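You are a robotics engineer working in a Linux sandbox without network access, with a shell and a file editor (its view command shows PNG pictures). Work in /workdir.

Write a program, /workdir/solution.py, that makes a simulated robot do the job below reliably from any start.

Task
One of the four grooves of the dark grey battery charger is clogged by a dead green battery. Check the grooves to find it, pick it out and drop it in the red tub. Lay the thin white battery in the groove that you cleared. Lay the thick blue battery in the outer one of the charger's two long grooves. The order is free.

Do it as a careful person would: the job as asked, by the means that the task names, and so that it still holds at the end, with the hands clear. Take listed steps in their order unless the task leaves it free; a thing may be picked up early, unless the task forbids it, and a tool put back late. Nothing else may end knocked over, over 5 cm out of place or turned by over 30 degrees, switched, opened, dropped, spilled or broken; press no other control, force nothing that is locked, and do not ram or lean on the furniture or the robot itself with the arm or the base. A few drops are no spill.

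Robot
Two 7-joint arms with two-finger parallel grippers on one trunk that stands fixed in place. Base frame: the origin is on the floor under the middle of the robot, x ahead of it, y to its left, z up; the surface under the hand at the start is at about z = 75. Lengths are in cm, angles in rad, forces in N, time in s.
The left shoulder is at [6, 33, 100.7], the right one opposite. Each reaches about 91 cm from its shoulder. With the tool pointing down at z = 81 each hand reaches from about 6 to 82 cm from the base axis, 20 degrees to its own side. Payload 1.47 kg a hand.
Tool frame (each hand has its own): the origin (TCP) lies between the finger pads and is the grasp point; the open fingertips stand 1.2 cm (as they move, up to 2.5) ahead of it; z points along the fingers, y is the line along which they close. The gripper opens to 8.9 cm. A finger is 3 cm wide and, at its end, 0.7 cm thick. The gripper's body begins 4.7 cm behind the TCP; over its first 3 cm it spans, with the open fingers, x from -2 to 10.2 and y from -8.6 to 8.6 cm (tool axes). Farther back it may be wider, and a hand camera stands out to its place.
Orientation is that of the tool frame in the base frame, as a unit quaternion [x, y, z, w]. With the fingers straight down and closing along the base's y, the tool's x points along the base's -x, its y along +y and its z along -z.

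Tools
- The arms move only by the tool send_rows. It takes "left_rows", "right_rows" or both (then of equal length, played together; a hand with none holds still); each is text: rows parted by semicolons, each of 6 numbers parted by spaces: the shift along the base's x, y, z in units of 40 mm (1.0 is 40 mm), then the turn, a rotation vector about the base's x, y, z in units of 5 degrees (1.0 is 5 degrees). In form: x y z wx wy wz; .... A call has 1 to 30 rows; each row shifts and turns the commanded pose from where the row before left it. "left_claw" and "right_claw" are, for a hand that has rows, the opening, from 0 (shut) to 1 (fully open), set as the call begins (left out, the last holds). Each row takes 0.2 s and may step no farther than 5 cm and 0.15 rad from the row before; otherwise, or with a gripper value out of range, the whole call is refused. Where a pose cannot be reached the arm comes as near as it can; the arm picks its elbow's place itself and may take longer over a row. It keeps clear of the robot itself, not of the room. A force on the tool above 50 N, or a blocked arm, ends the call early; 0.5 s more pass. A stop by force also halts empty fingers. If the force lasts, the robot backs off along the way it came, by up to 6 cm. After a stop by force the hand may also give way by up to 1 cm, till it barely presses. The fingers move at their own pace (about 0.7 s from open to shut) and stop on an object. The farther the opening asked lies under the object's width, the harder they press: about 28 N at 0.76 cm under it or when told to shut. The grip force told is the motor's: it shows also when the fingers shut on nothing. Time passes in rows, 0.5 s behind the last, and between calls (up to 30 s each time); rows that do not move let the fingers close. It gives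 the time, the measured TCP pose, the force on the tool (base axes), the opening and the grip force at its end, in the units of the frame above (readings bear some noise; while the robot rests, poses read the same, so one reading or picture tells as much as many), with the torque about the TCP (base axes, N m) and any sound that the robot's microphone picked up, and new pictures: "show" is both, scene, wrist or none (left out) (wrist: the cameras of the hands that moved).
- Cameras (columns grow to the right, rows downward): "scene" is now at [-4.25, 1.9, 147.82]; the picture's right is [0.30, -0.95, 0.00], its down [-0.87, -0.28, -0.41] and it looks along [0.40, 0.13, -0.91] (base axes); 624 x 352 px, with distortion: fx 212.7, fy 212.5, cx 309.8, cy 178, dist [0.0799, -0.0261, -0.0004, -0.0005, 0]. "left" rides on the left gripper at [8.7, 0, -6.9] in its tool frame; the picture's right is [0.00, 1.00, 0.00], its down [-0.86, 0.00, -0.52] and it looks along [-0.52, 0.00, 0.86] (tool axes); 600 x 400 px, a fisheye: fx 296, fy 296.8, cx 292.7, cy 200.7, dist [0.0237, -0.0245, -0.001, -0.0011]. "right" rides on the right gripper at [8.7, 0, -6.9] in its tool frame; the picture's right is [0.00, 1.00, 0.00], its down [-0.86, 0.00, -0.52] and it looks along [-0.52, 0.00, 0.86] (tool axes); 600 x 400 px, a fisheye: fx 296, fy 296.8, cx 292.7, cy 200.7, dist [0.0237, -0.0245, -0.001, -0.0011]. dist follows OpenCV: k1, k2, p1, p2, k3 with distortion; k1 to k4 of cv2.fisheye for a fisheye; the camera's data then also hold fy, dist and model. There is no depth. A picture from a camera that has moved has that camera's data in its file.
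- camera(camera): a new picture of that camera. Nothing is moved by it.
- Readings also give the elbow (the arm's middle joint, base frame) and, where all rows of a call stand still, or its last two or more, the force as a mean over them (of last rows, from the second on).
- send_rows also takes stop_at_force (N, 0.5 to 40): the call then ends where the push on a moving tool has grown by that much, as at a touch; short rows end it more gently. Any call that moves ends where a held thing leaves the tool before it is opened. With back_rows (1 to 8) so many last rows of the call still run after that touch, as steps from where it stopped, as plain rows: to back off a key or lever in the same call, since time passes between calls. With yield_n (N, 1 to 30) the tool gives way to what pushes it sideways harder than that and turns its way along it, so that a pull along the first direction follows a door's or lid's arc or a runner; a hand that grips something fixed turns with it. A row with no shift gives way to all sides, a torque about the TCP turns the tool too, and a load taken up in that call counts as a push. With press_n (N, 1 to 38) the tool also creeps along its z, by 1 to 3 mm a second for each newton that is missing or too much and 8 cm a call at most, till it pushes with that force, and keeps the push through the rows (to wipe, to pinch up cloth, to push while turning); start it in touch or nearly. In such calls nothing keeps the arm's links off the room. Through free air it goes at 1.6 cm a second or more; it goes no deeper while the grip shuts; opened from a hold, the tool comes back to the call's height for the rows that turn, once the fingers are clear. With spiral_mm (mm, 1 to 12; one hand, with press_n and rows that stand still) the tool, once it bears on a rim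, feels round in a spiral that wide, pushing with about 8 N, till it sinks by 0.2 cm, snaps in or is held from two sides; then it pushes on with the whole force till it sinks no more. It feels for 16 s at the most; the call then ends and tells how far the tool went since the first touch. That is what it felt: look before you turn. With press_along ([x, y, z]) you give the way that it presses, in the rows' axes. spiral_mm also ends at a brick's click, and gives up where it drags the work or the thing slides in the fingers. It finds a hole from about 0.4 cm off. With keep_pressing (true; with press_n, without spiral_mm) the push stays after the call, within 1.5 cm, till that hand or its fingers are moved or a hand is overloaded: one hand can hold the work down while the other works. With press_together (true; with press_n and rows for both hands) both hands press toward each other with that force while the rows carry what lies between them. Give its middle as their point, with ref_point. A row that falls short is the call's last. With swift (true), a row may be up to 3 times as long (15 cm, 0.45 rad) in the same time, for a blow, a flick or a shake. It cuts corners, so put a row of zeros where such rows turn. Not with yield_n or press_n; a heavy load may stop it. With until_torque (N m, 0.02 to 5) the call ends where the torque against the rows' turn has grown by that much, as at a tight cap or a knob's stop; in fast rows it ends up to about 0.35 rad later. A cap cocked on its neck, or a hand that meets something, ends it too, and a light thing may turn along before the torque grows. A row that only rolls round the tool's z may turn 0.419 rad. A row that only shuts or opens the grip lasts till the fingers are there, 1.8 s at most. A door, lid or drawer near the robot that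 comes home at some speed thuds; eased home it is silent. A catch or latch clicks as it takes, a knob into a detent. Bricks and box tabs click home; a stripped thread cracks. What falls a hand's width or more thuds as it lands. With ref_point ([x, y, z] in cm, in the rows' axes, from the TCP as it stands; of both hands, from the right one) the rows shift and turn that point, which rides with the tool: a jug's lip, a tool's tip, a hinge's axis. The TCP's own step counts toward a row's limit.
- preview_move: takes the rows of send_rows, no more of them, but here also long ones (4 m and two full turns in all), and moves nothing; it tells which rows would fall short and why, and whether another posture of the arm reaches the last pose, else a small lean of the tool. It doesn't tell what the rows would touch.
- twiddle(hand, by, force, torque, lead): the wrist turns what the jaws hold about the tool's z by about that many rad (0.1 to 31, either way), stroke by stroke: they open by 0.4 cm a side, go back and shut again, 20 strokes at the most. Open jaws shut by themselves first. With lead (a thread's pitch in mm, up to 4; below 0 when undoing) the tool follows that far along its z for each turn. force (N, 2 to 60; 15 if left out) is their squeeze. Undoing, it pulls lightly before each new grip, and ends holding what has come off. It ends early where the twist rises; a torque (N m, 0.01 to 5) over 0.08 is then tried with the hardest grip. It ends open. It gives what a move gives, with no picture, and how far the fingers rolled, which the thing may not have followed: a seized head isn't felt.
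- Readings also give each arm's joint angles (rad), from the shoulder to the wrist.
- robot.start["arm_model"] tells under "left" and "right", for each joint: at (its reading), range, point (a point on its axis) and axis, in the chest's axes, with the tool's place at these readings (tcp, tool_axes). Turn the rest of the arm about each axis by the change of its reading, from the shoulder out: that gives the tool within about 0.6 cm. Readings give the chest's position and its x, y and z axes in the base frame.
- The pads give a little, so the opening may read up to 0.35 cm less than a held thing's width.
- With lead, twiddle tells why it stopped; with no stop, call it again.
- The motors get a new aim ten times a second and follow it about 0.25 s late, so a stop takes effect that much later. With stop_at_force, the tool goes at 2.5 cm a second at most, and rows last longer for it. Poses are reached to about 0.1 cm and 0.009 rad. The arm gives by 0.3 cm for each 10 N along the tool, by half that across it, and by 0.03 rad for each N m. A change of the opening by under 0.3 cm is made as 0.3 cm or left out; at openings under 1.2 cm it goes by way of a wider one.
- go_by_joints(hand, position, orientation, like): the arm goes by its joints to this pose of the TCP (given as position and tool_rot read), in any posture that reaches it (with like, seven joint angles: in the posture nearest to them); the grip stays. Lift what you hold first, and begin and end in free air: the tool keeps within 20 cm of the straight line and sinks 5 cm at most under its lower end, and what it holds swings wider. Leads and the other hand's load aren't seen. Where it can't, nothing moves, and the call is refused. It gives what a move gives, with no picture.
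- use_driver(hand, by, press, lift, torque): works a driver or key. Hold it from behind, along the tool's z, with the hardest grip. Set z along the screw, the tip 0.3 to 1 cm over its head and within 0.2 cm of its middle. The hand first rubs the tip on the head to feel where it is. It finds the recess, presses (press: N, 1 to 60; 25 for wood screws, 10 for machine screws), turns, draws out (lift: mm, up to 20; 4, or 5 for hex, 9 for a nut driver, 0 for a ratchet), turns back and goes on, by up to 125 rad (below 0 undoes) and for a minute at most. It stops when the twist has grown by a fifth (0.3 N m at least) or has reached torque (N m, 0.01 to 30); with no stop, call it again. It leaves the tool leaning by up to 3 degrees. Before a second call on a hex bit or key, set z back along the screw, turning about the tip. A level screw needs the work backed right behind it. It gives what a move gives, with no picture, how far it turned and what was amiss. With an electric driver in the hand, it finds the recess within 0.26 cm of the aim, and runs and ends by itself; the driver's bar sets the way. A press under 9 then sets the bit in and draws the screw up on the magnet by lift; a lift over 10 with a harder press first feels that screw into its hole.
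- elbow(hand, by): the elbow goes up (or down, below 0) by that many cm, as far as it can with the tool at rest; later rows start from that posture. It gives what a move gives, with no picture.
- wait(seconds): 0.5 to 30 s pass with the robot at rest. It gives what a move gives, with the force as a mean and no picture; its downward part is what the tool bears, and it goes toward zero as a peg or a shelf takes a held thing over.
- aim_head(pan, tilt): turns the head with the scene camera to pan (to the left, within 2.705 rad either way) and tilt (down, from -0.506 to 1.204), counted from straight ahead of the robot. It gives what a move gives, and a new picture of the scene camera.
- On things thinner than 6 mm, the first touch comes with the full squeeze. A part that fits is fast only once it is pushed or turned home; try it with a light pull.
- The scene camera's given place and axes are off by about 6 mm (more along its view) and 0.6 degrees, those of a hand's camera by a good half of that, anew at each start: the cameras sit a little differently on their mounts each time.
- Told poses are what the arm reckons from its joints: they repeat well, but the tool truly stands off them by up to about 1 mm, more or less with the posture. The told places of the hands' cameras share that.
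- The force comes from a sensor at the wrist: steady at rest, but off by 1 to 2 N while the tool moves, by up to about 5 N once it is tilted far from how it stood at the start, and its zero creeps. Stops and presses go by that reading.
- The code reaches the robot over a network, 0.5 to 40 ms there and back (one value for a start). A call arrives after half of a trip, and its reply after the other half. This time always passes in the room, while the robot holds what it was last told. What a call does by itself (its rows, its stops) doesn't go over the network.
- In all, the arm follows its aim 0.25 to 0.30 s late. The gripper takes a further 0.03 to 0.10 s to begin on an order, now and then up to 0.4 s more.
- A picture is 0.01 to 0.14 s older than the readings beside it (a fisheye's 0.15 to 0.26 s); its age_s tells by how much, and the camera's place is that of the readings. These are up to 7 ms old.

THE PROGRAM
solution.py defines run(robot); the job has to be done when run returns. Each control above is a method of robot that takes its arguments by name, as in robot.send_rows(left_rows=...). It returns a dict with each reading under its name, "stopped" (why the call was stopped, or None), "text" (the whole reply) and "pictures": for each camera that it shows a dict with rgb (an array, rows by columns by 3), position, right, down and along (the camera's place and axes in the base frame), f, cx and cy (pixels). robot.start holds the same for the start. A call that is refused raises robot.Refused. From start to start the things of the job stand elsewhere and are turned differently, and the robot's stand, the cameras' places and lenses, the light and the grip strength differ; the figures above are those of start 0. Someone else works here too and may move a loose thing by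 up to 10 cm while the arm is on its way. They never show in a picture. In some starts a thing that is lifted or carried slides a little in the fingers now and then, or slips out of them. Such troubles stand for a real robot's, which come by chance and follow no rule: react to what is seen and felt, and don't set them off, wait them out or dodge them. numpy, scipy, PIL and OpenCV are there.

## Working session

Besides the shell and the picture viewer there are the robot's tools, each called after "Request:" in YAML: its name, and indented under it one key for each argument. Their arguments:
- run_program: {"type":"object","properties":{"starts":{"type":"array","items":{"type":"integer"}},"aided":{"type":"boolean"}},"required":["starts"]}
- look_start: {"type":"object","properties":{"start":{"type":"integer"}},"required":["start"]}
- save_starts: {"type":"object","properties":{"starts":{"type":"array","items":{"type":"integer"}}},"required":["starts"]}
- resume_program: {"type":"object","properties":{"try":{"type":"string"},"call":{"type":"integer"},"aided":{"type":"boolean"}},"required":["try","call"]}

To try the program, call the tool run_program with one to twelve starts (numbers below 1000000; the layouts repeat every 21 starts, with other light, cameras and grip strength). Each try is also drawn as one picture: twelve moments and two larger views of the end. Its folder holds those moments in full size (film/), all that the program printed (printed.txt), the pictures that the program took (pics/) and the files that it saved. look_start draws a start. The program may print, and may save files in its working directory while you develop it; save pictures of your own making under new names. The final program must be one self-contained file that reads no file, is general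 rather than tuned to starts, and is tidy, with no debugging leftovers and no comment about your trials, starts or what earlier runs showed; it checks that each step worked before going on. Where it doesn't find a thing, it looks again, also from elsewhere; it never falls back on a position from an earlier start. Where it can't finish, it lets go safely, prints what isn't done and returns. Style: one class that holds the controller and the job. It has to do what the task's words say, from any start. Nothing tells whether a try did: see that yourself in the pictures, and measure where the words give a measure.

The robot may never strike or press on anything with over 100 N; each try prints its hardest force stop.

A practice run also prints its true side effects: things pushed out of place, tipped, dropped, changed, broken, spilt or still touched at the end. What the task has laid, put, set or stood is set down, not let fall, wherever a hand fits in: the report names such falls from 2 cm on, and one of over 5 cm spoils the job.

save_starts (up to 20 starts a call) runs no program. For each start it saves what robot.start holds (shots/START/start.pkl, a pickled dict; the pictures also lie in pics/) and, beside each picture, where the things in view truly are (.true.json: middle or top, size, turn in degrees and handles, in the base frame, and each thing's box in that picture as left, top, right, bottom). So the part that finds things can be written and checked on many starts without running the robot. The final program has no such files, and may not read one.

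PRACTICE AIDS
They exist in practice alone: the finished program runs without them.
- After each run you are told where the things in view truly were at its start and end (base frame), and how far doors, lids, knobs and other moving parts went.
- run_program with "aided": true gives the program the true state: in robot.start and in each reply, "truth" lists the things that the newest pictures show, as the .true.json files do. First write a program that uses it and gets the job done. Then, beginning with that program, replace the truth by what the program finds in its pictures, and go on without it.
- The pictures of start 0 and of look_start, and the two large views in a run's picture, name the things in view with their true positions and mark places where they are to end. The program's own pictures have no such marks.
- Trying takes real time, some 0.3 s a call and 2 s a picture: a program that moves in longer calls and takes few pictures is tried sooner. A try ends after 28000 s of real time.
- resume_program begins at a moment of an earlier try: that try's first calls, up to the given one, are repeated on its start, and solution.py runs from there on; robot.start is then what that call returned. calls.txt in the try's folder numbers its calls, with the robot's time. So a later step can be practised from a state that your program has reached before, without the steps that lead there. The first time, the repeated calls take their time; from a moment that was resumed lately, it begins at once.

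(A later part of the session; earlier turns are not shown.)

```bash
cd /workdir; mkdir -p dev; cat > dev/summ.py <<'E'
import json,pickle,sys
for s in range(40):
    th={}
    for c in ['scene','left','right']:
        for t in json.load(open(f'shots/{s}/pics/000_{c}.true.json'))['things']:
            k=t['name']+('_top' if 'top' in t else '')
            if k=='battery spring': continue
            th[k]=t
    d=pickle.load(open(f'shots/{s}/start.pkl','rb'))
    print('==',s,d['left_position'],d['right_position'],d['head pan, tilt'],d['chest position'])
    if s<23:
      for k,t in sorted(th.items()):
        print('    ',k,t.get('centre',t.get('top')),t['size'],t['yaw'],t.get('tilt'),t.get('foot_top_z'))
E
python3 dev/summ.py | cut -c1-130
```

```text
== 0 [44.26, 13.34, 103.33] [42.91, -17.3, 107.33] [0.309, 1.143] [0.01, 0.01, 100.72]
     alkaline AAA battery [60.0, -12.0, 78.1] [4.4, 1.0, 1.0] 2.0 2 [77.5, 78.7]
     battery charger [57.0, -5.8, 76.7] [16.0, 13.5, 3.4] -93.0 0 [75.0, 78.4]
     battery tester [56.0, 8.8, 76.7] [8.5, 13.5, 3.4] -86.0 0 [75.0, 78.4]
     charger's left big bay_top [59.5, -0.2, 76.8] [1.9, 6.7] -93.0 None None
     charger's right small bay_top [59.9, -11.7, 76.8] [1.3, 4.6] -93.0 None None
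     eraser [71.0, 9.5, 75.6] [6.2, 2.2, 1.2] -65.0 0 [75.0, 76.2]
     lithium battery [32.0, 2.1, 75.8] [6.5, 1.6, 1.6] -119.0 0 [75.0, 76.6]
     rechargeable AAA battery [39.5, -19.1, 75.5] [4.4, 1.0, 1.0] 112.0 0 [75.0, 76.0]
     tray for lithium batteries [70.5, -24.0, 75.9] [13.0, 9.0, 1.8] -87.0 0 [75.0, 76.8]
     tray for rechargeables [60.0, -25.0, 75.7] [14.0, 7.5, 1.4] -94.0 0 [75.0, 76.4]
     tub for used batteries [26.8, 35.6, 78.5] [9.5, 9.5, 7.0] 158.0 0 [75.0, 82.0]
     tub for used batteries_top [26.8, 35.6, 75.2] [8.7, 8.7] 158.0 None None
== 1 [38.7, 6.04, 107.43] [31.61, -23.13, 113.91] [0.115, 0.97] [-0.01, -0.0, 100.71]
     alkaline AAA battery [60.0, -17.0, 78.1] [4.4, 1.0, 1.0] 2.0 2 [77.5, 78.7]
     battery charger [57.0, -10.8, 76.7] [16.0, 13.5, 3.4] -93.0 0 [75.0, 78.4]
     battery tester [56.0, 3.8, 76.7] [8.5, 13.5, 3.4] -86.0 0 [75.0, 78.4]
     charger's left big bay_top [59.5, -5.2, 76.8] [1.9, 6.7] -93.0 None None
     charger's right small bay_top [59.9, -16.7, 76.8] [1.3, 4.6] -93.0 None None
     lithium battery [41.5, -6.5, 75.8] [6.5, 1.6, 1.6] -26.0 0 [75.0, 76.6]
     rechargeable AAA battery [39.9, -17.4, 75.5] [4.4, 1.0, 1.0] 85.0 0 [75.0, 76.0]
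     tub for used batteries [34.6, 11.3, 78.5] [9.5, 9.5, 7.0] 176.0 0 [75.0, 82.0]
     tub for used batteries_top [34.6, 11.3, 75.2] [8.7, 8.7] 176.0 None None
== 2 [43.64, 15.39, 104.71] [36.23, -14.82, 112.42] [0.206, 1.054] [0.01, -0.01, 100.71]
     alkaline AAA battery [60.0, -12.0, 78.1] [4.4, 1.0, 1.0] 2.0 2 [77.5, 78.7]
     battery charger [57.0, -5.8, 76.7] [16.0, 13.5, 3.4] -93.0 0 [75.0, 78.4]
     battery tester [56.0, 8.8, 76.7] [8.5, 13.5, 3.4] -86.0 0 [75.0, 78.4]
     charger's left big bay_top [59.5, -0.2, 76.8] [1.9, 6.7] -93.0 None None
     charger's right small bay_top [59.9, -11.7, 76.8] [1.3, 4.6] -93.0 None None
     eraser [71.0, 9.5, 75.6] [6.2, 2.2, 1.2] -65.0 0 [75.0, 76.2]
     lithium battery [40.1, -2.7, 75.8] [6.5, 1.6, 1.6] -141.0 0 [75.0, 76.6]
     rechargeable AAA battery [32.1, -11.8, 75.5] [4.4, 1.0, 1.0] 20.0 0 [75.0, 76.0]
     tub for used batteries [38.9, 14.8, 78.5] [9.5, 9.5, 7.0] 122.0 0 [75.0, 82.0]
     tub for used batteries_top [38.9, 14.8, 75.2] [8.7, 8.7] 122.0 None None
== 3 [44.39, 13.09, 105.72] [40.48, -22.48, 108.21] [0.098, 0.942] [-0.0, 0.01, 100.7]
     alkaline AAA battery [60.0, -12.0, 78.1] [4.4, 1.0, 1.0] 2.0 2 [77.5, 78.7]
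     battery charger [57.0, -5.8, 76.7] [16.0, 13.5, 3.4] -93.0 0 [75.0, 78.4]
     battery tester [56.0, 8.8, 76.7] [8.5, 13.5, 3.4] -86.0 0 [75.0, 78.4]
     charger's left big bay_top [59.5, -0.2, 76.8] [1.9, 6.7] -93.0 None None
     charger's right small bay_top [59.9, -11.7, 76.8] [1.3, 4.6] -93.0 None None
     eraser [71.0, 9.5, 75.6] [6.2, 2.2, 1.2] -65.0 0 [75.0, 76.2]
     lithium battery [37.7, 3.8, 75.8] [6.5, 1.6, 1.6] -87.0 0 [75.0, 76.6]
     rechargeable AAA battery [33.4, -15.6, 75.5] [4.4, 1.0, 1.0] 58.0 0 [75.0, 76.0]
     tray for lithium batteries [70.5, -24.0, 75.9] [13.0, 9.0, 1.8] -87.0 0 [75.0, 76.8]
     tray for rechargeables [60.0, -25.0, 75.7] [14.0, 7.5, 1.4] -94.0 0 [75.0, 76.4]
     tub for used batteries [35.7, 27.6, 78.5] [9.5, 9.5, 7.0] -18.0 0 [75.0, 82.0]
     tub for used batteries_top [35.7, 27.6, 75.2] [8.7, 8.7] -18.0 None None
== 4 [46.28, 1.26, 111.98] [46.3, -38.77, 105.97] [-0.04, 1.018] [0.0, 0.01, 100.7]
     alkaline AAA battery [60.0, -22.0, 78.1] [4.4, 1.0, 1.0] 2.0 2 [77.5, 78.7]
     battery charger [57.0, -15.8, 76.7] [16.0, 13.5, 3.4] -93.0 0 [75.0, 78.4]
     battery tester [56.0, -1.2, 76.7] [8.5, 13.5, 3.4] -86.0 0 [75.0, 78.4]
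     charger's left big bay_top [59.5, -10.2, 76.8] [1.9, 6.7] -93.0 None None
     charger's right small bay_top [59.9, -21.7, 76.8] [1.3, 4.6] -93.0 None None
     eraser [71.0, -0.5, 75.6] [6.2, 2.2, 1.2] -65.0 0 [75.0, 76.2]
     lithium battery [46.4, -10.6, 75.8] [6.5, 1.6, 1.6] -98.0 0 [75.0, 76.6]
     rechargeable AAA battery [49.7, -30.6, 75.5] [4.4, 1.0, 1.0] 74.0 0 [75.0, 76.0]
     tray for lithium batteries [70.5, -34.0, 75.9] [13.0, 9.0, 1.8] -87.0 0 [75.0, 76.8]
     tray for rechargeables [60.0, -35.0, 75.7] [14.0, 7.5, 1.4] -94.0 0 [75.0, 76.4]
     tub for used batteries [27.7, -7.8, 78.5] [9.5, 9.5, 7.0] 39.0 0 [75.0, 82.0]
     tub for used batteries_top [27.7, -7.8, 75.2] [8.7, 8.7] 39.0 None None
== 5 [38.85, 4.91, 107.36] [43.69, -34.6, 105.65] [-0.309, 1.079] [-0.0, 0.0, 100.7]
     alkaline AAA battery [65.0, -22.0, 78.1] [4.4, 1.0, 1.0] 2.0 2 [77.5, 78.7]
     battery charger [62.0, -15.8, 76.7] [16.0, 13.5, 3.4] -93.0 0 [75.0, 78.4]
     battery tester [61.0, -1.2, 76.7] [8.5, 13.5, 3.4] -86.0 0 [75.0, 78.4]
     charger's left big bay_top [64.5, -10.2, 76.8] [1.9, 6.7] -93.0 None None
     charger's right small bay_top [64.9, -21.7, 76.8] [1.3, 4.6] -93.0 None None
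     lithium battery [41.5, -14.1, 75.8] [6.5, 1.6, 1.6] -165.0 0 [75.0, 76.6]
     rechargeable AAA battery [43.1, -24.8, 75.5] [4.4, 1.0, 1.0] 25.0 0 [75.0, 76.0]
     tray for lithium batteries [75.5, -34.0, 75.9] [13.0, 9.0, 1.8] -87.0 0 [75.0, 76.8]
     tray for rechargeables [65.0, -35.0, 75.7] [14.0, 7.5, 1.4] -94.0 0 [75.0, 76.4]
     tub for used batteries [30.6, 2.7, 78.5] [9.5, 9.5, 7.0] -133.0 0 [75.0, 82.0]
     tub for used batteries_top [30.6, 2.7, 75.2] [8.7, 8.7] -133.0 None None
== 6 [41.87, 19.73, 107.26] [43.03, -17.16, 107.93] [0.375, 0.911] [-0.01, -0.0, 100.69]
     alkaline AAA battery [60.0, -12.0, 78.1] [4.4, 1.0, 1.0] 2.0 2 [77.5, 78.7]
     battery charger [57.0, -5.8, 76.7] [16.0, 13.5, 3.4] -93.0 0 [75.0, 78.4]
     battery tester [56.0, 8.8, 76.7] [8.5, 13.5, 3.4] -86.0 0 [75.0, 78.4]
     charger's left big bay_top [59.5, -0.2, 76.8] [1.9, 6.7] -93.0 None None
     charger's right small bay_top [59.9, -11.7, 76.8] [1.3, 4.6] -93.0 None None
     eraser [71.0, 9.5, 75.6] [6.2, 2.2, 1.2] -65.0 0 [75.0, 76.2]
     lithium battery [40.9, -3.0, 75.8] [6.5, 1.6, 1.6] -24.0 0 [75.0, 76.6]
     rechargeable AAA battery [31.7, -12.9, 75.5] [4.4, 1.0, 1.0] 157.0 0 [75.0, 76.0]
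     tray for lithium batteries [70.5, -24.0, 75.9] [13.0, 9.0, 1.8] -87.0 0 [75.0, 76.8]
     tray for rechargeables [60.0, -25.0, 75.7] [14.0, 7.5, 1.4] -94.0 0 [75.0, 76.4]
     tub for used batteries [27.8, 32.4, 78.5] [9.5, 9.5, 7.0] -163.0 0 [75.0, 82.0]
     tub for used batteries_top [27.8, 32.4, 75.2] [8.7, 8.7] -163.0 None None
== 7 [41.51, 20.52, 104.24] [43.93, -21.75, 103.16] [0.136, 1.087] [-0.01, -0.01, 100.71]
     alkaline AAA battery [60.0, -12.0, 78.1] [4.4, 1.0, 1.0] 2.0 2 [77.5, 78.7]
     battery charger [57.0, -5.8, 76.7] [16.0, 13.5, 3.4] -93.0 0 [75.0, 78.4]
     battery tester [56.0, 8.8, 76.7] [8.5, 13.5, 3.4] -86.0 0 [75.0, 78.4]
     charger's left big bay_top [59.5, -0.2, 76.8] [1.9, 6.7] -93.0 None None
     charger's right small bay_top [59.9, -11.7, 76.8] [1.3, 4.6] -93.0 None None
     eraser [71.0, 9.5, 75.6] [6.2, 2.2, 1.2] -65.0 0 [75.0, 76.2]
     lithium battery [35.9, 11.2, 75.8] [6.5, 1.6, 1.6] -142.0 0 [75.0, 76.6]
     rechargeable AAA battery [28.3, -11.5, 75.5] [4.4, 1.0, 1.0] -43.0 0 [75.0, 76.0]
     tray for lithium batteries [70.5, -24.0, 75.9] [13.0, 9.0, 1.8] -87.0 0 [75.0, 76.8]
     tray for rechargeables [60.0, -25.0, 75.7] [14.0, 7.5, 1.4] -94.0 0 [75.0, 76.4]
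     tub for used batteries [33.2, 26.1, 78.5] [9.5, 9.5, 7.0] 159.0 0 [75.0, 82.0]
     tub for used batteries_top [33.2, 26.1, 75.2] [8.7, 8.7] 159.0 None None
== 8 [38.45, 7.36, 113.03] [40.48, -22.56, 107.48] [0.126, 0.869] [-0.01, -0.01, 100.71]
     alkaline AAA battery [60.0, -17.0, 78.1] [4.4, 1.0, 1.0] 2.0 2 [77.5, 78.7]
     battery charger [57.0, -10.8, 76.7] [16.0, 13.5, 3.4] -93.0 0 [75.0, 78.4]
     battery tester [56.0, 3.8, 76.7] [8.5, 13.5, 3.4] -86.0 0 [75.0, 78.4]
     charger's left big bay_top [59.5, -5.2, 76.8] [1.9, 6.7] -93.0 None None
     charger's right small bay_top [59.9, -16.7, 76.8] [1.3, 4.6] -93.0 None None
     lithium battery [28.9, -9.0, 75.8] [6.5, 1.6, 1.6] -90.0 0 [75.0, 76.6]
     rechargeable AAA battery [33.1, -15.3, 75.5] [4.4, 1.0, 1.0] -103.0 0 [75.0, 76.0]
     tray for lithium batteries [70.5, -29.0, 75.9] [13.0, 9.0, 1.8] -87.0 0 [75.0, 76.8]
     tray for rechargeables [60.0, -30.0, 75.7] [14.0, 7.5, 1.4] -94.0 0 [75.0, 76.4]
     tub for used batteries [38.7, 7.3, 78.5] [9.5, 9.5, 7.0] 82.0 0 [75.0, 82.0]
     tub for used batteries_top [38.7, 7.3, 75.2] [8.7, 8.7] 82.0 None None
== 9 [38.18, 8.86, 113.29] [38.7, -25.39, 109.4] [-0.089, 0.929] [-0.01, 0.0, 100.71]
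     alkaline AAA battery [60.0, -22.0, 78.1] [4.4, 1.0, 1.0] 2.0 2 [77.5, 78.7]
     battery charger [57.0, -15.8, 76.7] [16.0, 13.5, 3.4] -93.0 0 [75.0, 78.4]
     battery tester [56.0, -1.2, 76.7] [8.5, 13.5, 3.4] -86.0 0 [75.0, 78.4]
     charger's left big bay_top [59.5, -10.2, 76.8] [1.9, 6.7] -93.0 None None
     charger's right small bay_top [59.9, -21.7, 76.8] [1.3, 4.6] -93.0 None None
     lithium battery [34.2, -6.9, 75.8] [6.5, 1.6, 1.6] -76.0 0 [75.0, 76.6]
     rechargeable AAA battery [29.7, -25.7, 75.5] [4.4, 1.0, 1.0] -111.0 0 [75.0, 76.0]
     tray for rechargeables [60.0, -35.0, 75.7] [14.0, 7.5, 1.4] -94.0 0 [75.0, 76.4]
     tub for used batteries [45.6, 24.7, 78.5] [9.5, 9.5, 7.0] -42.0 0 [75.0, 82.0]
     tub for used batteries_top [45.6, 24.7, 75.2] [8.7, 8.7] -42.0 None None
== 10 [37.81, 10.12, 108.53] [41.41, -20.61, 106.64] [0.332, 1.112] [0.01, 0.0, 100.69]
     alkaline AAA battery [65.0, -17.0, 78.1] [4.4, 1.0, 1.0] 2.0 2 [77.5, 78.7]
     battery charger [62.0, -10.8, 76.7] [16.0, 13.5, 3.4] -93.0 0 [75.0, 78.4]
     battery tester [61.0, 3.8, 76.7] [8.5, 13.5, 3.4] -86.0 0 [75.0, 78.4]
     charger's left big bay_top [64.5, -5.2, 76.8] [1.9, 6.7] -93.0 None None
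     charger's right small bay_top [64.9, -16.7, 76.8] [1.3, 4.6] -93.0 None None
     lithium battery [40.3, -7.0, 75.8] [6.5, 1.6, 1.6] 72.0 0 [75.0, 76.6]
     rechargeable AAA battery [52.5, -16.7, 75.5] [4.4, 1.0, 1.0] -104.0 0 [75.0, 76.0]
     tray for rechargeables [65.0, -30.0, 75.7] [14.0, 7.5, 1.4] -94.0 0 [75.0, 76.4]
     tub for used batteries [32.6, 11.1, 78.5] [9.5, 9.5, 7.0] 8.0 0 [75.0, 82.0]
     tub for used batteries_top [32.6, 11.1, 75.2] [8.7, 8.7] 8.0 None None
== 11 [46.24, 0.76, 106.05] [39.59, -35.88, 103.91] [-0.34, 1.033] [-0.0, -0.02, 100.71]
     alkaline AAA battery [60.0, -22.0, 78.1] [4.4, 1.0, 1.0] 2.0 2 [77.5, 78.7]
     battery charger [57.0, -15.8, 76.7] [16.0, 13.5, 3.4] -93.0 0 [75.0, 78.4]
     battery tester [56.0, -1.2, 76.7] [8.5, 13.5, 3.4] -86.0 0 [75.0, 78.4]
     charger's left big bay_top [59.5, -10.2, 76.8] [1.9, 6.7] -93.0 None None
     charger's right small bay_top [59.9, -21.7, 76.8] [1.3, 4.6] -93.0 None None
     eraser [71.0, -0.5, 75.6] [6.2, 2.2, 1.2] -65.0 0 [75.0, 76.2]
     lithium battery [30.3, -14.3, 75.8] [6.5, 1.6, 1.6] 144.0 0 [75.0, 76.6]
     rechargeable AAA battery [31.5, -27.8, 75.5] [4.4, 1.0, 1.0] 148.0 0 [75.0, 76.0]
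     tray for lithium batteries [70.5, -34.0, 75.9] [13.0, 9.0, 1.8] -87.0 0 [75.0, 76.8]
     tray for rechargeables [60.0, -35.0, 75.7] [14.0, 7.5, 1.4] -94.0 0 [75.0, 76.4]
     tub for used batteries [29.2, 1.1, 78.5] [9.5, 9.5, 7.0] 60.0 0 [75.0, 82.0]
     tub for used batteries_top [29.2, 1.1, 75.2] [8.7, 8.7] 60.0 None None
== 12 [37.69, 10.5, 109.14] [34.3, -18.85, 110.65] [0.188, 1.031] [-0.02, 0.0, 100.69]
     alkaline AAA battery [60.0, -22.0, 78.1] [4.4, 1.0, 1.0] 2.0 2 [77.5, 78.7]
     battery charger [57.0, -15.8, 76.7] [16.0, 13.5, 3.4] -93.0 0 [75.0, 78.4]
     battery tester [56.0, -1.2, 76.7] [8.5, 13.5, 3.4] -86.0 0 [75.0, 78.4]
     charger's left big bay_top [59.5, -10.2, 76.8] [1.9, 6.7] -93.0 None None
     charger's right small bay_top [59.9, -21.7, 76.8] [1.3, 4.6] -93.0 None None
     lithium battery [31.8, 0.2, 75.8] [6.5, 1.6, 1.6] -35.0 0 [75.0, 76.6]
     rechargeable AAA battery [30.9, -20.9, 75.5] [4.4, 1.0, 1.0] 149.0 0 [75.0, 76.0]
     tub for used batteries [34.7, 17.9, 78.5] [9.5, 9.5, 7.0] -148.0 0 [75.0, 82.0]
     tub for used batteries_top [34.7, 17.9, 75.2] [8.7, 8.7] -148.0 None None
== 13 [37.18, 12.42, 111.66] [39.88, -23.42, 108.01] [0.138, 0.855] [0.01, 0.0, 100.69]
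     alkaline AAA battery [60.0, -17.0, 78.1] [4.4, 1.0, 1.0] 2.0 2 [77.5, 78.7]
     battery charger [57.0, -10.8, 76.7] [16.0, 13.5, 3.4] -93.0 0 [75.0, 78.4]
     battery tester [56.0, 3.8, 76.7] [8.5, 13.5, 3.4] -86.0 0 [75.0, 78.4]
     charger's left big bay_top [59.5, -5.2, 76.8] [1.9, 6.7] -93.0 None None
     charger's right small bay_top [59.9, -16.7, 76.8] [1.3, 4.6] -93.0 None None
     lithium battery [29.9, -6.8, 75.8] [6.5, 1.6, 1.6] -19.0 0 [75.0, 76.6]
     rechargeable AAA battery [40.0, -20.9, 75.5] [4.4, 1.0, 1.0] 60.0 0 [75.0, 76.0]
     tray for lithium batteries [70.5, -29.0, 75.9] [13.0, 9.0, 1.8] -87.0 0 [75.0, 76.8]
     tray for rechargeables [60.0, -30.0, 75.7] [14.0, 7.5, 1.4] -94.0 0 [75.0, 76.4]
     tub for used batteries [42.4, 28.3, 78.5] [9.5, 9.5, 7.0] -58.0 0 [75.0, 82.0]
     tub for used batteries_top [42.4, 28.3, 75.2] [8.7, 8.7] -58.0 None None
== 14 [37.62, 11.04, 110.02] [41.86, -26.54, 107.34] [0.346, 0.843] [0.0, -0.01, 100.69]
     alkaline AAA battery [65.0, -22.0, 78.1] [4.4, 1.0, 1.0] 2.0 2 [77.5, 78.7]
     battery charger [62.0, -15.8, 76.7] [16.0, 13.5, 3.4] -93.0 0 [75.0, 78.4]
     battery tester [61.0, -1.2, 76.7] [8.5, 13.5, 3.4] -86.0 0 [75.0, 78.4]
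     charger's left big bay_top [64.5, -10.2, 76.8] [1.9, 6.7] -93.0 None None
     charger's right small bay_top [64.9, -21.7, 76.8] [1.3, 4.6] -93.0 None None
     lithium battery [36.9, -2.2, 75.8] [6.5, 1.6, 1.6] -152.0 0 [75.0, 76.6]
     rechargeable AAA battery [48.0, -21.2, 75.5] [4.4, 1.0, 1.0] 43.0 0 [75.0, 76.0]
     tray for rechargeables [65.0, -35.0, 75.7] [14.0, 7.5, 1.4] -94.0 0 [75.0, 76.4]
     tub for used batteries [41.7, 25.6, 78.5] [9.5, 9.5, 7.0] -34.0 0 [75.0, 82.0]
     tub for used batteries_top [41.7, 25.6, 75.2] [8.7, 8.7] -34.0 None None
== 15 [47.51, 13.35, 103.17] [35.64, -16.35, 112.4] [0.084, 1.045] [-0.01, 0.0, 100.69]
     alkaline AAA battery [65.0, -12.0, 78.1] [4.4, 1.0, 1.0] 2.0 2 [77.5, 78.7]
     battery charger [62.0, -5.8, 76.7] [16.0, 13.5, 3.4] -93.0 0 [75.0, 78.4]
     battery tester [61.0, 8.8, 76.7] [8.5, 13.5, 3.4] -86.0 0 [75.0, 78.4]
     charger's left big bay_top [64.5, -0.2, 76.8] [1.9, 6.7] -93.0 None None
     charger's right small bay_top [64.9, -11.7, 76.8] [1.3, 4.6] -93.0 None None
     eraser [76.0, 9.5, 75.6] [6.2, 2.2, 1.2] -65.0 0 [75.0, 76.2]
     lithium battery [37.5, -2.1, 75.8] [6.5, 1.6, 1.6] -52.0 0 [75.0, 76.6]
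     rechargeable AAA battery [37.0, -17.4, 75.5] [4.4, 1.0, 1.0] 98.0 0 [75.0, 76.0]
     tub for used batteries [51.1, 33.5, 78.5] [9.5, 9.5, 7.0] 13.0 0 [75.0, 82.0]
     tub for used batteries_top [51.1, 33.5, 75.2] [8.7, 8.7] 13.0 None None
== 16 [37.16, 12.36, 110.76] [38.28, -26.1, 106.03] [0.265, 1.019] [-0.0, 0.0, 100.68]
     alkaline AAA battery [60.0, -17.0, 78.1] [4.4, 1.0, 1.0] 2.0 2 [77.5, 78.7]
     battery charger [57.0, -10.8, 76.7] [16.0, 13.5, 3.4] -93.0 0 [75.0, 78.4]
     battery tester [56.0, 3.8, 76.7] [8.5, 13.5, 3.4] -86.0 0 [75.0, 78.4]
     charger's left big bay_top [59.5, -5.2, 76.8] [1.9, 6.7] -93.0 None None
     charger's right small bay_top [59.9, -16.7, 76.8] [1.3, 4.6] -93.0 None None
     lithium battery [27.2, -4.0, 75.8] [6.5, 1.6, 1.6] 154.0 0 [75.0, 76.6]
     rechargeable AAA battery [33.6, -18.1, 75.5] [4.4, 1.0, 1.0] 111.0 0 [75.0, 76.0]
     tray for lithium batteries [70.5, -29.0, 75.9] [13.0, 9.0, 1.8] -87.0 0 [75.0, 76.8]
     tray for rechargeables [60.0, -30.0, 75.7] [14.0, 7.5, 1.4] -94.0 0 [75.0, 76.4]
     tub for used batteries [25.9, 28.7, 78.5] [9.5, 9.5, 7.0] 15.0 0 [75.0, 82.0]
     tub for used batteries_top [25.9, 28.7, 75.2] [8.7, 8.7] 15.0 None None
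== 17 [38.14, 8.95, 110.75] [38.52, -25.59, 111.27] [-0.037, 0.983] [-0.0, 0.01, 100.7]
     alkaline AAA battery [60.0, -17.0, 78.1] [4.4, 1.0, 1.0] 2.0 2 [77.5, 78.7]
     battery charger [57.0, -10.8, 76.7] [16.0, 13.5, 3.4] -93.0 0 [75.0, 78.4]
     battery tester [56.0, 3.8, 76.7] [8.5, 13.5, 3.4] -86.0 0 [75.0, 78.4]
     charger's left big bay_top [59.5, -5.2, 76.8] [1.9, 6.7] -93.0 None None
     charger's right small bay_top [59.9, -16.7, 76.8] [1.3, 4.6] -93.0 None None
     lithium battery [35.7, -6.6, 75.8] [6.5, 1.6, 1.6] 27.0 0 [75.0, 76.6]
     rechargeable AAA battery [31.7, -24.6, 75.5] [4.4, 1.0, 1.0] -86.0 0 [75.0, 76.0]
     tray for rechargeables [60.0, -30.0, 75.7] [14.0, 7.5, 1.4] -94.0 0 [75.0, 76.4]
     tub for used batteries [32.1, 27.9, 78.5] [9.5, 9.5, 7.0] -23.0 0 [75.0, 82.0]
     tub for used batteries_top [32.1, 27.9, 75.2] [8.7, 8.7] -23.0 None None
== 18 [37.41, 11.66, 107.66] [43.14, -16.77, 107.14] [0.332, 1.166] [-0.02, 0.0, 100.7]
     alkaline AAA battery [60.0, -12.0, 78.1] [4.4, 1.0, 1.0] 2.0 2 [77.5, 78.7]
     battery charger [57.0, -5.8, 76.7] [16.0, 13.5, 3.4] -93.0 0 [75.0, 78.4]
     battery tester [56.0, 8.8, 76.7] [8.5, 13.5, 3.4] -86.0 0 [75.0, 78.4]
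     charger's left big bay_top [59.5, -0.2, 76.8] [1.9, 6.7] -93.0 None None
     charger's right small bay_top [59.9, -11.7, 76.8] [1.3, 4.6] -93.0 None None
     lithium battery [34.4, -2.6, 75.8] [6.5, 1.6, 1.6] 20.0 0 [75.0, 76.6]
     rechargeable AAA battery [28.5, -12.7, 75.5] [4.4, 1.0, 1.0] 24.0 0 [75.0, 76.0]
     tray for lithium batteries [70.5, -24.0, 75.9] [13.0, 9.0, 1.8] -87.0 0 [75.0, 76.8]
     tray for rechargeables [60.0, -25.0, 75.7] [14.0, 7.5, 1.4] -94.0 0 [75.0, 76.4]
     tub for used batteries [37.0, 29.2, 78.5] [9.5, 9.5, 7.0] 61.0 0 [75.0, 82.0]
     tub for used batteries_top [37.0, 29.2, 75.2] [8.7, 8.7] 61.0 None None
== 19 [36.97, 12.82, 108.97] [35.7, -16.09, 111.6] [0.169, 0.986] [0.01, 0.01, 100.7]
     alkaline AAA battery [60.0, -17.0, 78.1] [4.4, 1.0, 1.0] 2.0 2 [77.5, 78.7]
     battery charger [57.0, -10.8, 76.7] [16.0, 13.5, 3.4] -93.0 0 [75.0, 78.4]
     battery tester [56.0, 3.8, 76.7] [8.5, 13.5, 3.4] -86.0 0 [75.0, 78.4]
     charger's left big bay_top [59.5, -5.2, 76.8] [1.9, 6.7] -93.0 None None
     charger's right small bay_top [59.9, -16.7, 76.8] [1.3, 4.6] -93.0 None None
     lithium battery [41.1, 0.5, 75.8] [6.5, 1.6, 1.6] 21.0 0 [75.0, 76.6]
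     rechargeable AAA battery [45.2, -22.0, 75.5] [4.4, 1.0, 1.0] 139.0 0 [75.0, 76.0]
     tub for used batteries [32.2, 34.0, 78.5] [9.5, 9.5, 7.0] 125.0 0 [75.0, 82.0]
     tub for used batteries_top [32.2, 34.0, 75.2] [8.7, 8.7] 125.0 None None
== 20 [44.41, 13.08, 106.24] [34.7, -18.09, 110.99] [-0.051, 0.941] [0.01, 0.01, 100.69]
     alkaline AAA battery [60.0, -12.0, 78.1] [4.4, 1.0, 1.0] 2.0 2 [77.5, 78.7]
     battery charger [57.0, -5.8, 76.7] [16.0, 13.5, 3.4] -93.0 0 [75.0, 78.4]
     battery tester [56.0, 8.8, 76.7] [8.5, 13.5, 3.4] -86.0 0 [75.0, 78.4]
     charger's left big bay_top [59.5, -0.2, 76.8] [1.9, 6.7] -93.0 None None
     charger's right small bay_top [59.9, -11.7, 76.8] [1.3, 4.6] -93.0 None None
     eraser [71.0, 9.5, 75.6] [6.2, 2.2, 1.2] -65.0 0 [75.0, 76.2]
     lithium battery [30.5, 0.0, 75.8] [6.5, 1.6, 1.6] -120.0 0 [75.0, 76.6]
     rechargeable AAA battery [31.0, -14.8, 75.5] [4.4, 1.0, 1.0] -80.0 0 [75.0, 76.0]
     tray for rechargeables [60.0, -25.0, 75.7] [14.0, 7.5, 1.4] -94.0 0 [75.0, 76.4]
     tub for used batteries [47.0, 27.0, 78.5] [9.5, 9.5, 7.0] 75.0 0 [75.0, 82.0]
     tub for used batteries_top [47.0, 27.0, 75.2] [8.7, 8.7] 75.0 None None
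== 21 [42.24, 18.88, 105.68] [42.07, -19.34, 104.94] [0.101, 0.915] [-0.01, 0.0, 100.7]
     alkaline AAA battery [60.0, -12.0, 78.1] [4.4, 1.0, 1.0] 2.0 2 [77.5, 78.7]
     battery charger [57.0, -5.8, 76.7] [16.0, 13.5, 3.4] -93.0 0 [75.0, 78.4]
     battery tester [56.0, 8.8, 76.7] [8.5, 13.5, 3.4] -86.0 0 [75.0, 78.4]
     charger's left big bay_top [59.5, -0.2, 76.8] [1.9, 6.7] -93.0 None None
     charger's right small bay_top [59.9, -11.7, 76.8] [1.3, 4.6] -93.0 None None
     eraser [71.0, 9.5, 75.6] [6.2, 2.2, 1.2] -65.0 0 [75.0, 76.2]
     lithium battery [32.0, 2.1, 75.8] [6.5, 1.6, 1.6] -119.0 0 [75.0, 76.6]
     rechargeable AAA battery [39.5, -19.1, 75.5] [4.4, 1.0, 1.0] 112.0 0 [75.0, 76.0]
     tray for lithium batteries [70.5, -24.0, 75.9] [13.0, 9.0, 1.8] -87.0 0 [75.0, 76.8]
     tray for rechargeables [60.0, -25.0, 75.7] [14.0, 7.5, 1.4] -94.0 0 [75.0, 76.4]
     tub for used batteries [26.8, 35.6, 78.5] [9.5, 9.5, 7.0] 158.0 0 [75.0, 82.0]
     tub for used batteries_top [26.8, 35.6, 75.2] [8.7, 8.7] 158.0 None None
== 22 [44.29, 13.49, 106.09] [32.72, -21.53, 113.99] [-0.469, 1.101] [-0.01, -0.01, 100.71]
     alkaline AAA battery [60.0, -17.0, 78.1] [4.4, 1.0, 1.0] 2.0 2 [77.5, 78.7]
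     battery charger [57.0, -10.8, 76.7] [16.0, 13.5, 3.4] -93.0 0 [75.0, 78.4]
     battery tester [56.0, 3.8, 76.7] [8.5, 13.5, 3.4] -86.0 0 [75.0, 78.4]
     charger's left big bay_top [59.5, -5.2, 76.8] [1.9, 6.7] -93.0 None None
     charger's right small bay_top [59.9, -16.7, 76.8] [1.3, 4.6] -93.0 None None
     eraser [71.0, 4.5, 75.6] [6.2, 2.2, 1.2] -65.0 0 [75.0, 76.2]
     lithium battery [41.5, -6.5, 75.8] [6.5, 1.6, 1.6] -26.0 0 [75.0, 76.6]
     rechargeable AAA battery [39.9, -17.4, 75.5] [4.4, 1.0, 1.0] 85.0 0 [75.0, 76.0]
     tub for used batteries [34.6, 11.3, 78.5] [9.5, 9.5, 7.0] 176.0 0 [75.0, 82.0]
     tub for used batteries_top [34.6, 11.3, 75.2] [8.7, 8.7] 176.0 None None
== 23 [42.74, 17.77, 103.95] [34.11, -19.22, 111.75] [-0.197, 0.927] [0.01, -0.0, 100.7]
== 24 [42.04, 19.34, 107.13] [35.24, -17.17, 113.26] [0.26, 0.92] [0.03, 0.01, 100.69]
== 25 [38.71, 6.31, 113.34] [44.31, -38.44, 108.05] [-0.494, 0.958] [0.0, -0.01, 100.69]
== 26 [31.98, 2.29, 114.13] [41.67, -28.61, 107.51] [0.026, 1.042] [-0.01, -0.0, 100.72]
== 27 [44.34, 13.34, 105.32] [36.91, -13.06, 111.15] [0.311, 0.993] [0.0, 0.01, 100.71]
== 28 [36.4, 14.36, 113.8] [42.01, -19.46, 107.82] [-0.183, 1.08] [-0.0, 0.02, 100.71]
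== 29 [38.18, 8.72, 106.05] [42.48, -32.33, 104.75] [0.346, 1.07] [-0.0, -0.0, 100.7]
== 30 [37.86, 9.98, 112.39] [40.13, -23.02, 106.02] [-0.218, 1.101] [0.01, -0.03, 100.71]
== 31 [38.48, 7.45, 109.49] [39.19, -24.63, 104.98] [-0.126, 1.021] [0.0, -0.01, 100.71]
== 32 [46.32, -0.42, 103.54] [34.36, -31.0, 112.31] [-0.609, 0.941] [-0.01, 0.0, 100.71]
== 33 [38.86, 4.97, 105.68] [40.4, -22.51, 105.98] [0.15, 0.874] [0.0, 0.0, 100.71]
== 34 [37.85, 10.02, 111.2] [44.73, -32.52, 103.14] [-0.141, 1.131] [0.02, 0.0, 100.69]
== 35 [44.83, 11.56, 105.34] [40.4, -22.54, 109.71] [0.082, 1.037] [-0.01, 0.01, 100.71]
== 36 [35.75, 15.98, 108.95] [35.78, -15.88, 112.95] [-0.066, 0.941] [-0.01, 0.01, 100.7]
== 37 [37.21, 12.05, 112.83] [40.07, -23.11, 110.78] [0.325, 1.197] [-0.02, -0.0, 100.7]
== 38 [37.53, 10.93, 108.35] [41.52, -20.45, 104.94] [0.244, 1.025] [0.01, -0.01, 100.71]
== 39 [37.27, 11.96, 113.0] [34.61, -18.33, 110.08] [0.269, 1.051] [-0.0, 0.01, 100.71]
```

```bash
cd /workdir; cat > dev/mont.py <<'E'
import pickle,cv2,numpy as np,sys
cam=sys.argv[1]; ss=[int(a) for a in sys.argv[3:]]
ims=[]
for s in ss:
    d=pickle.load(open(f'shots/{s}/start.pkl','rb'))
    im=d['pictures'][cam]['rgb'][...,::-1].copy()
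    cv2.putText(im,str(s),(5,20),0,0.7,(0,255,255),2)
    ims.append(im)
while len(ims)%3: ims.append(ims[0]*0)
cv2.imwrite(sys.argv[2],np.vstack([np.hstack(ims[i:i+3]) for i in range(0,len(ims),3)]))
E
python3 dev/mont.py scene dev/m_scene.png 0 1 2 3 4 5 6 7 8 9 10 11; python3 dev/mont.py right dev/m_right.png 0 1 2 3 4 5 6 7 8
```

```text
(no output)
```

View /workdir/dev/m_scene.png

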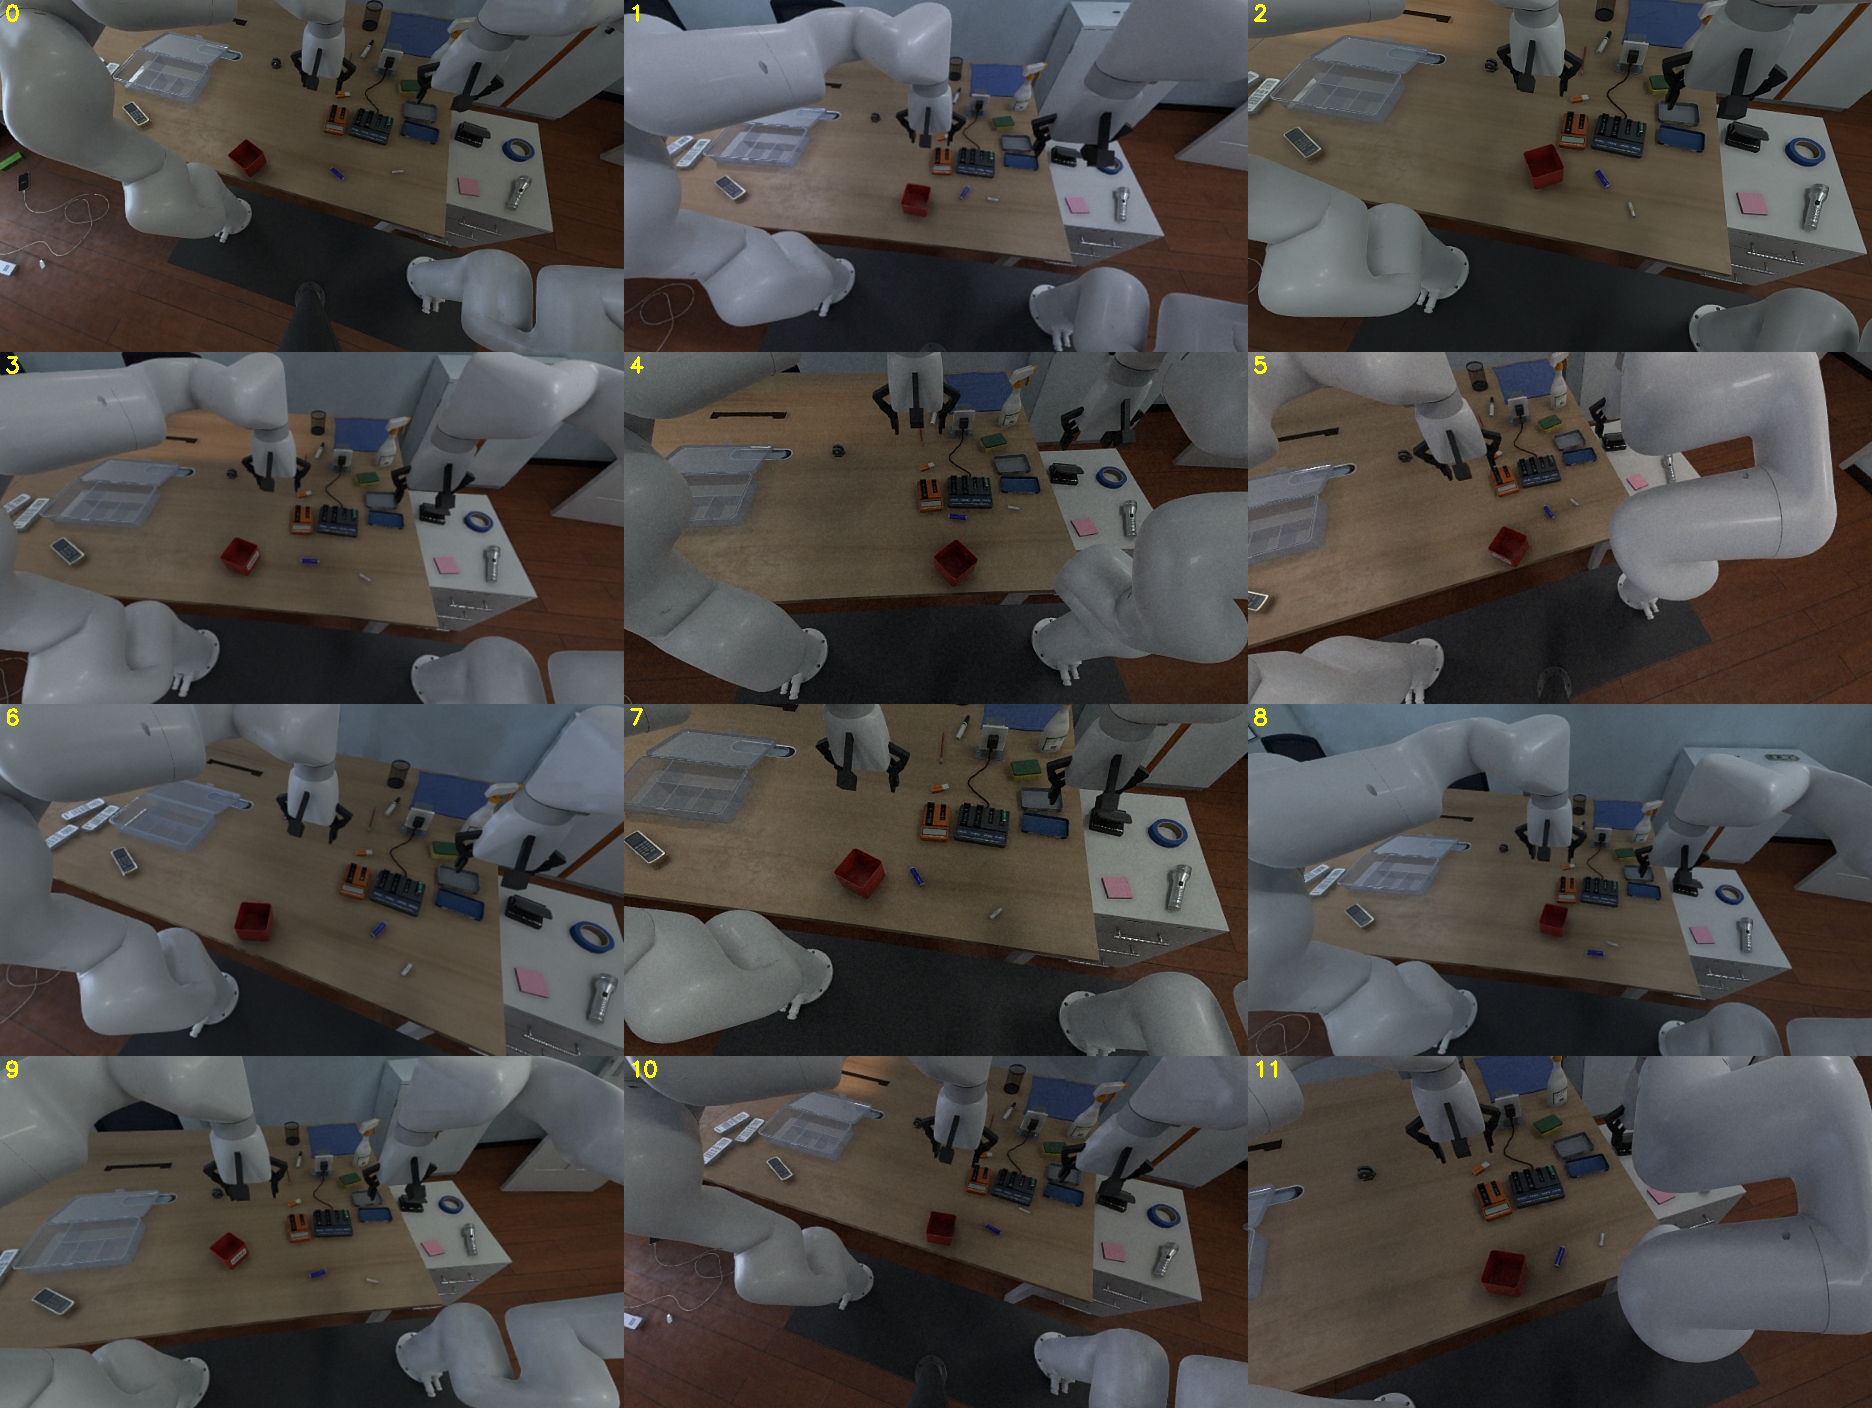

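View /workdir/dev/m_right.png

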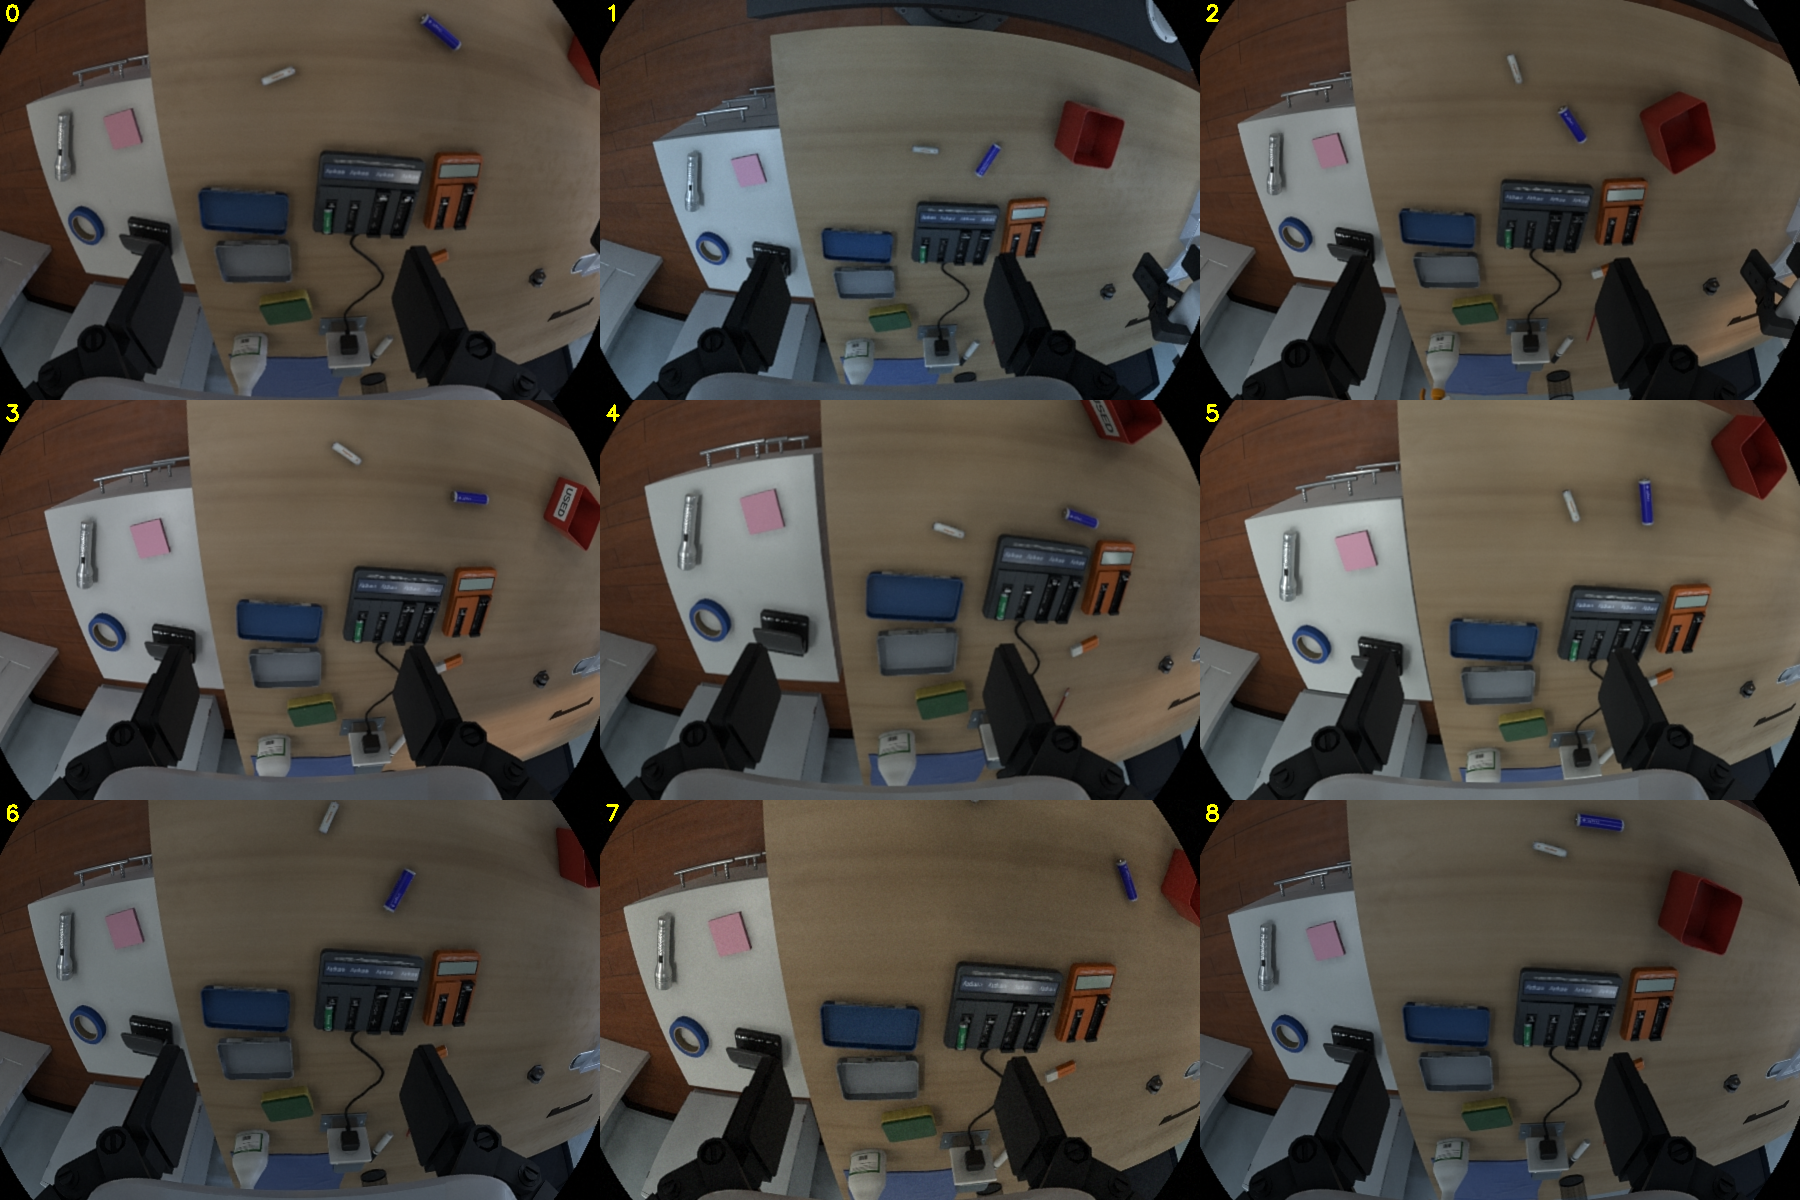

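```bash
cd /workdir; cat > dev/lib.py <<'E'
import numpy as np, pickle, math
from scipy.spatial.transform import Rotation as Rot
def down(yaw=0,pitch=0):
    # yaw about base z (deg); pitch about the closing axis (deg)
    return Rot.from_euler('z',yaw,degrees=True)*Rot.from_euler('y',pitch,degrees=True)*Rot.from_quat([0,1,0,0])
class Ex:
    def __init__(s,robot):
        s.r=robot; s.last=robot.start; s.n=0
        s.cmd={h:(np.array(robot.start[h+'_position']),Rot.from_quat(robot.start[h+'_tool_rot'])) for h in('left','right')}
    def go(s,h,p=None,R=None,claw=None,step=3.0,hold=0,**kw):
        p0,R0=s.cmd[h]
        p=p0 if p is None else np.array(p,float); R=R0 if R is None else R
        d=p-p0; w=(R*R0.inv()).as_rotvec()
        n=max(1,int(math.ceil(max(np.linalg.norm(d)/step,np.linalg.norm(w)/0.12))))
        row=' '.join('%.5f'%v for v in list(d/4/n)+list(np.degrees(w)/5/n))
        rows=[row]*n+['0 0 0 0 0 0']*hold
        a={h+'_rows':';'.join(rows)}
        if claw is not None: a[h+'_claw']=claw
        s.last=s.r.send_rows(**a,**kw)
        s.cmd[h]=(p,R)
        L=s.last
        print('go',h,np.round(p,2),'->',L[h+'_position'],L[h+'_tool_rot'],'F',L[h+'_ft_force'],'w',L[h+'_grip_width'],L[h+'_gripper_force'],L['stopped'],L['clock'])
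        if L['stopped']:
            print(L['text'])
            s.cmd[h]=(np.array(L[h+'_position']),Rot.from_quat(L[h+'_tool_rot']))
        return L
    def snap(s,cam,tag):
        r=s.r.camera(camera=cam)
        pickle.dump({'pic':r['pictures'][cam],'last':{k:v for k,v in s.last.items() if k!='pictures'},'truth':r.get('truth')},open(f'{tag}.pkl','wb'))
        return r
E
cat dev/lib.py > solution.py; cat >> solution.py <<'E'
def run(robot):
    e=Ex(robot)
    th={t['name']:t for t in robot.start['truth'] if 'top' not in t} if isinstance(robot.start['truth'],list) else None
    print(robot.start['truth'])
    c=np.array([57,-5.8,76.7])
    e.go('left',[35,35,108])
    print(e.last['text'])
    e.go('right',[60,-6,92],down(-3),hold=2); r=e.snap('right','a0'); print(r['text']); print(r.keys())
    e.go('right',[60,-6,85],down(-3),hold=2); e.snap('right','a1')
    e.go('right',[62,-11.7,83],down(-3),hold=2); e.snap('right','a2')
    e.go('right',[62,-0.2,83],down(-3),hold=2); e.snap('right','a3')
    e.go('right',[63,-6,86],down(-3,30),hold=2); e.snap('right','a4')
    e.go('right',[63,-11.7,83],down(-3,30),hold=2); e.snap('right','a5')
    e.go('right',[63,-0.2,83],down(-3,30),hold=2); e.snap('right','a6')
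    e.go('right',[60,-8,86],down(-3,0),hold=2)
    e.go('right',[60,-8,84],down(80,0),hold=2); e.snap('right','a7')
    e.go('right',[60,0,83],down(80,0),hold=2); e.snap('right','a8')
    e.go('right',[60,-8,90],down(0,0),hold=2)
    for c in (0.5,0.3,0.2,0.1,0):
        e.go('right',claw=c,hold=4); e.snap('right','c%02d'%(c*10))
E
```

```text
(no output)
```

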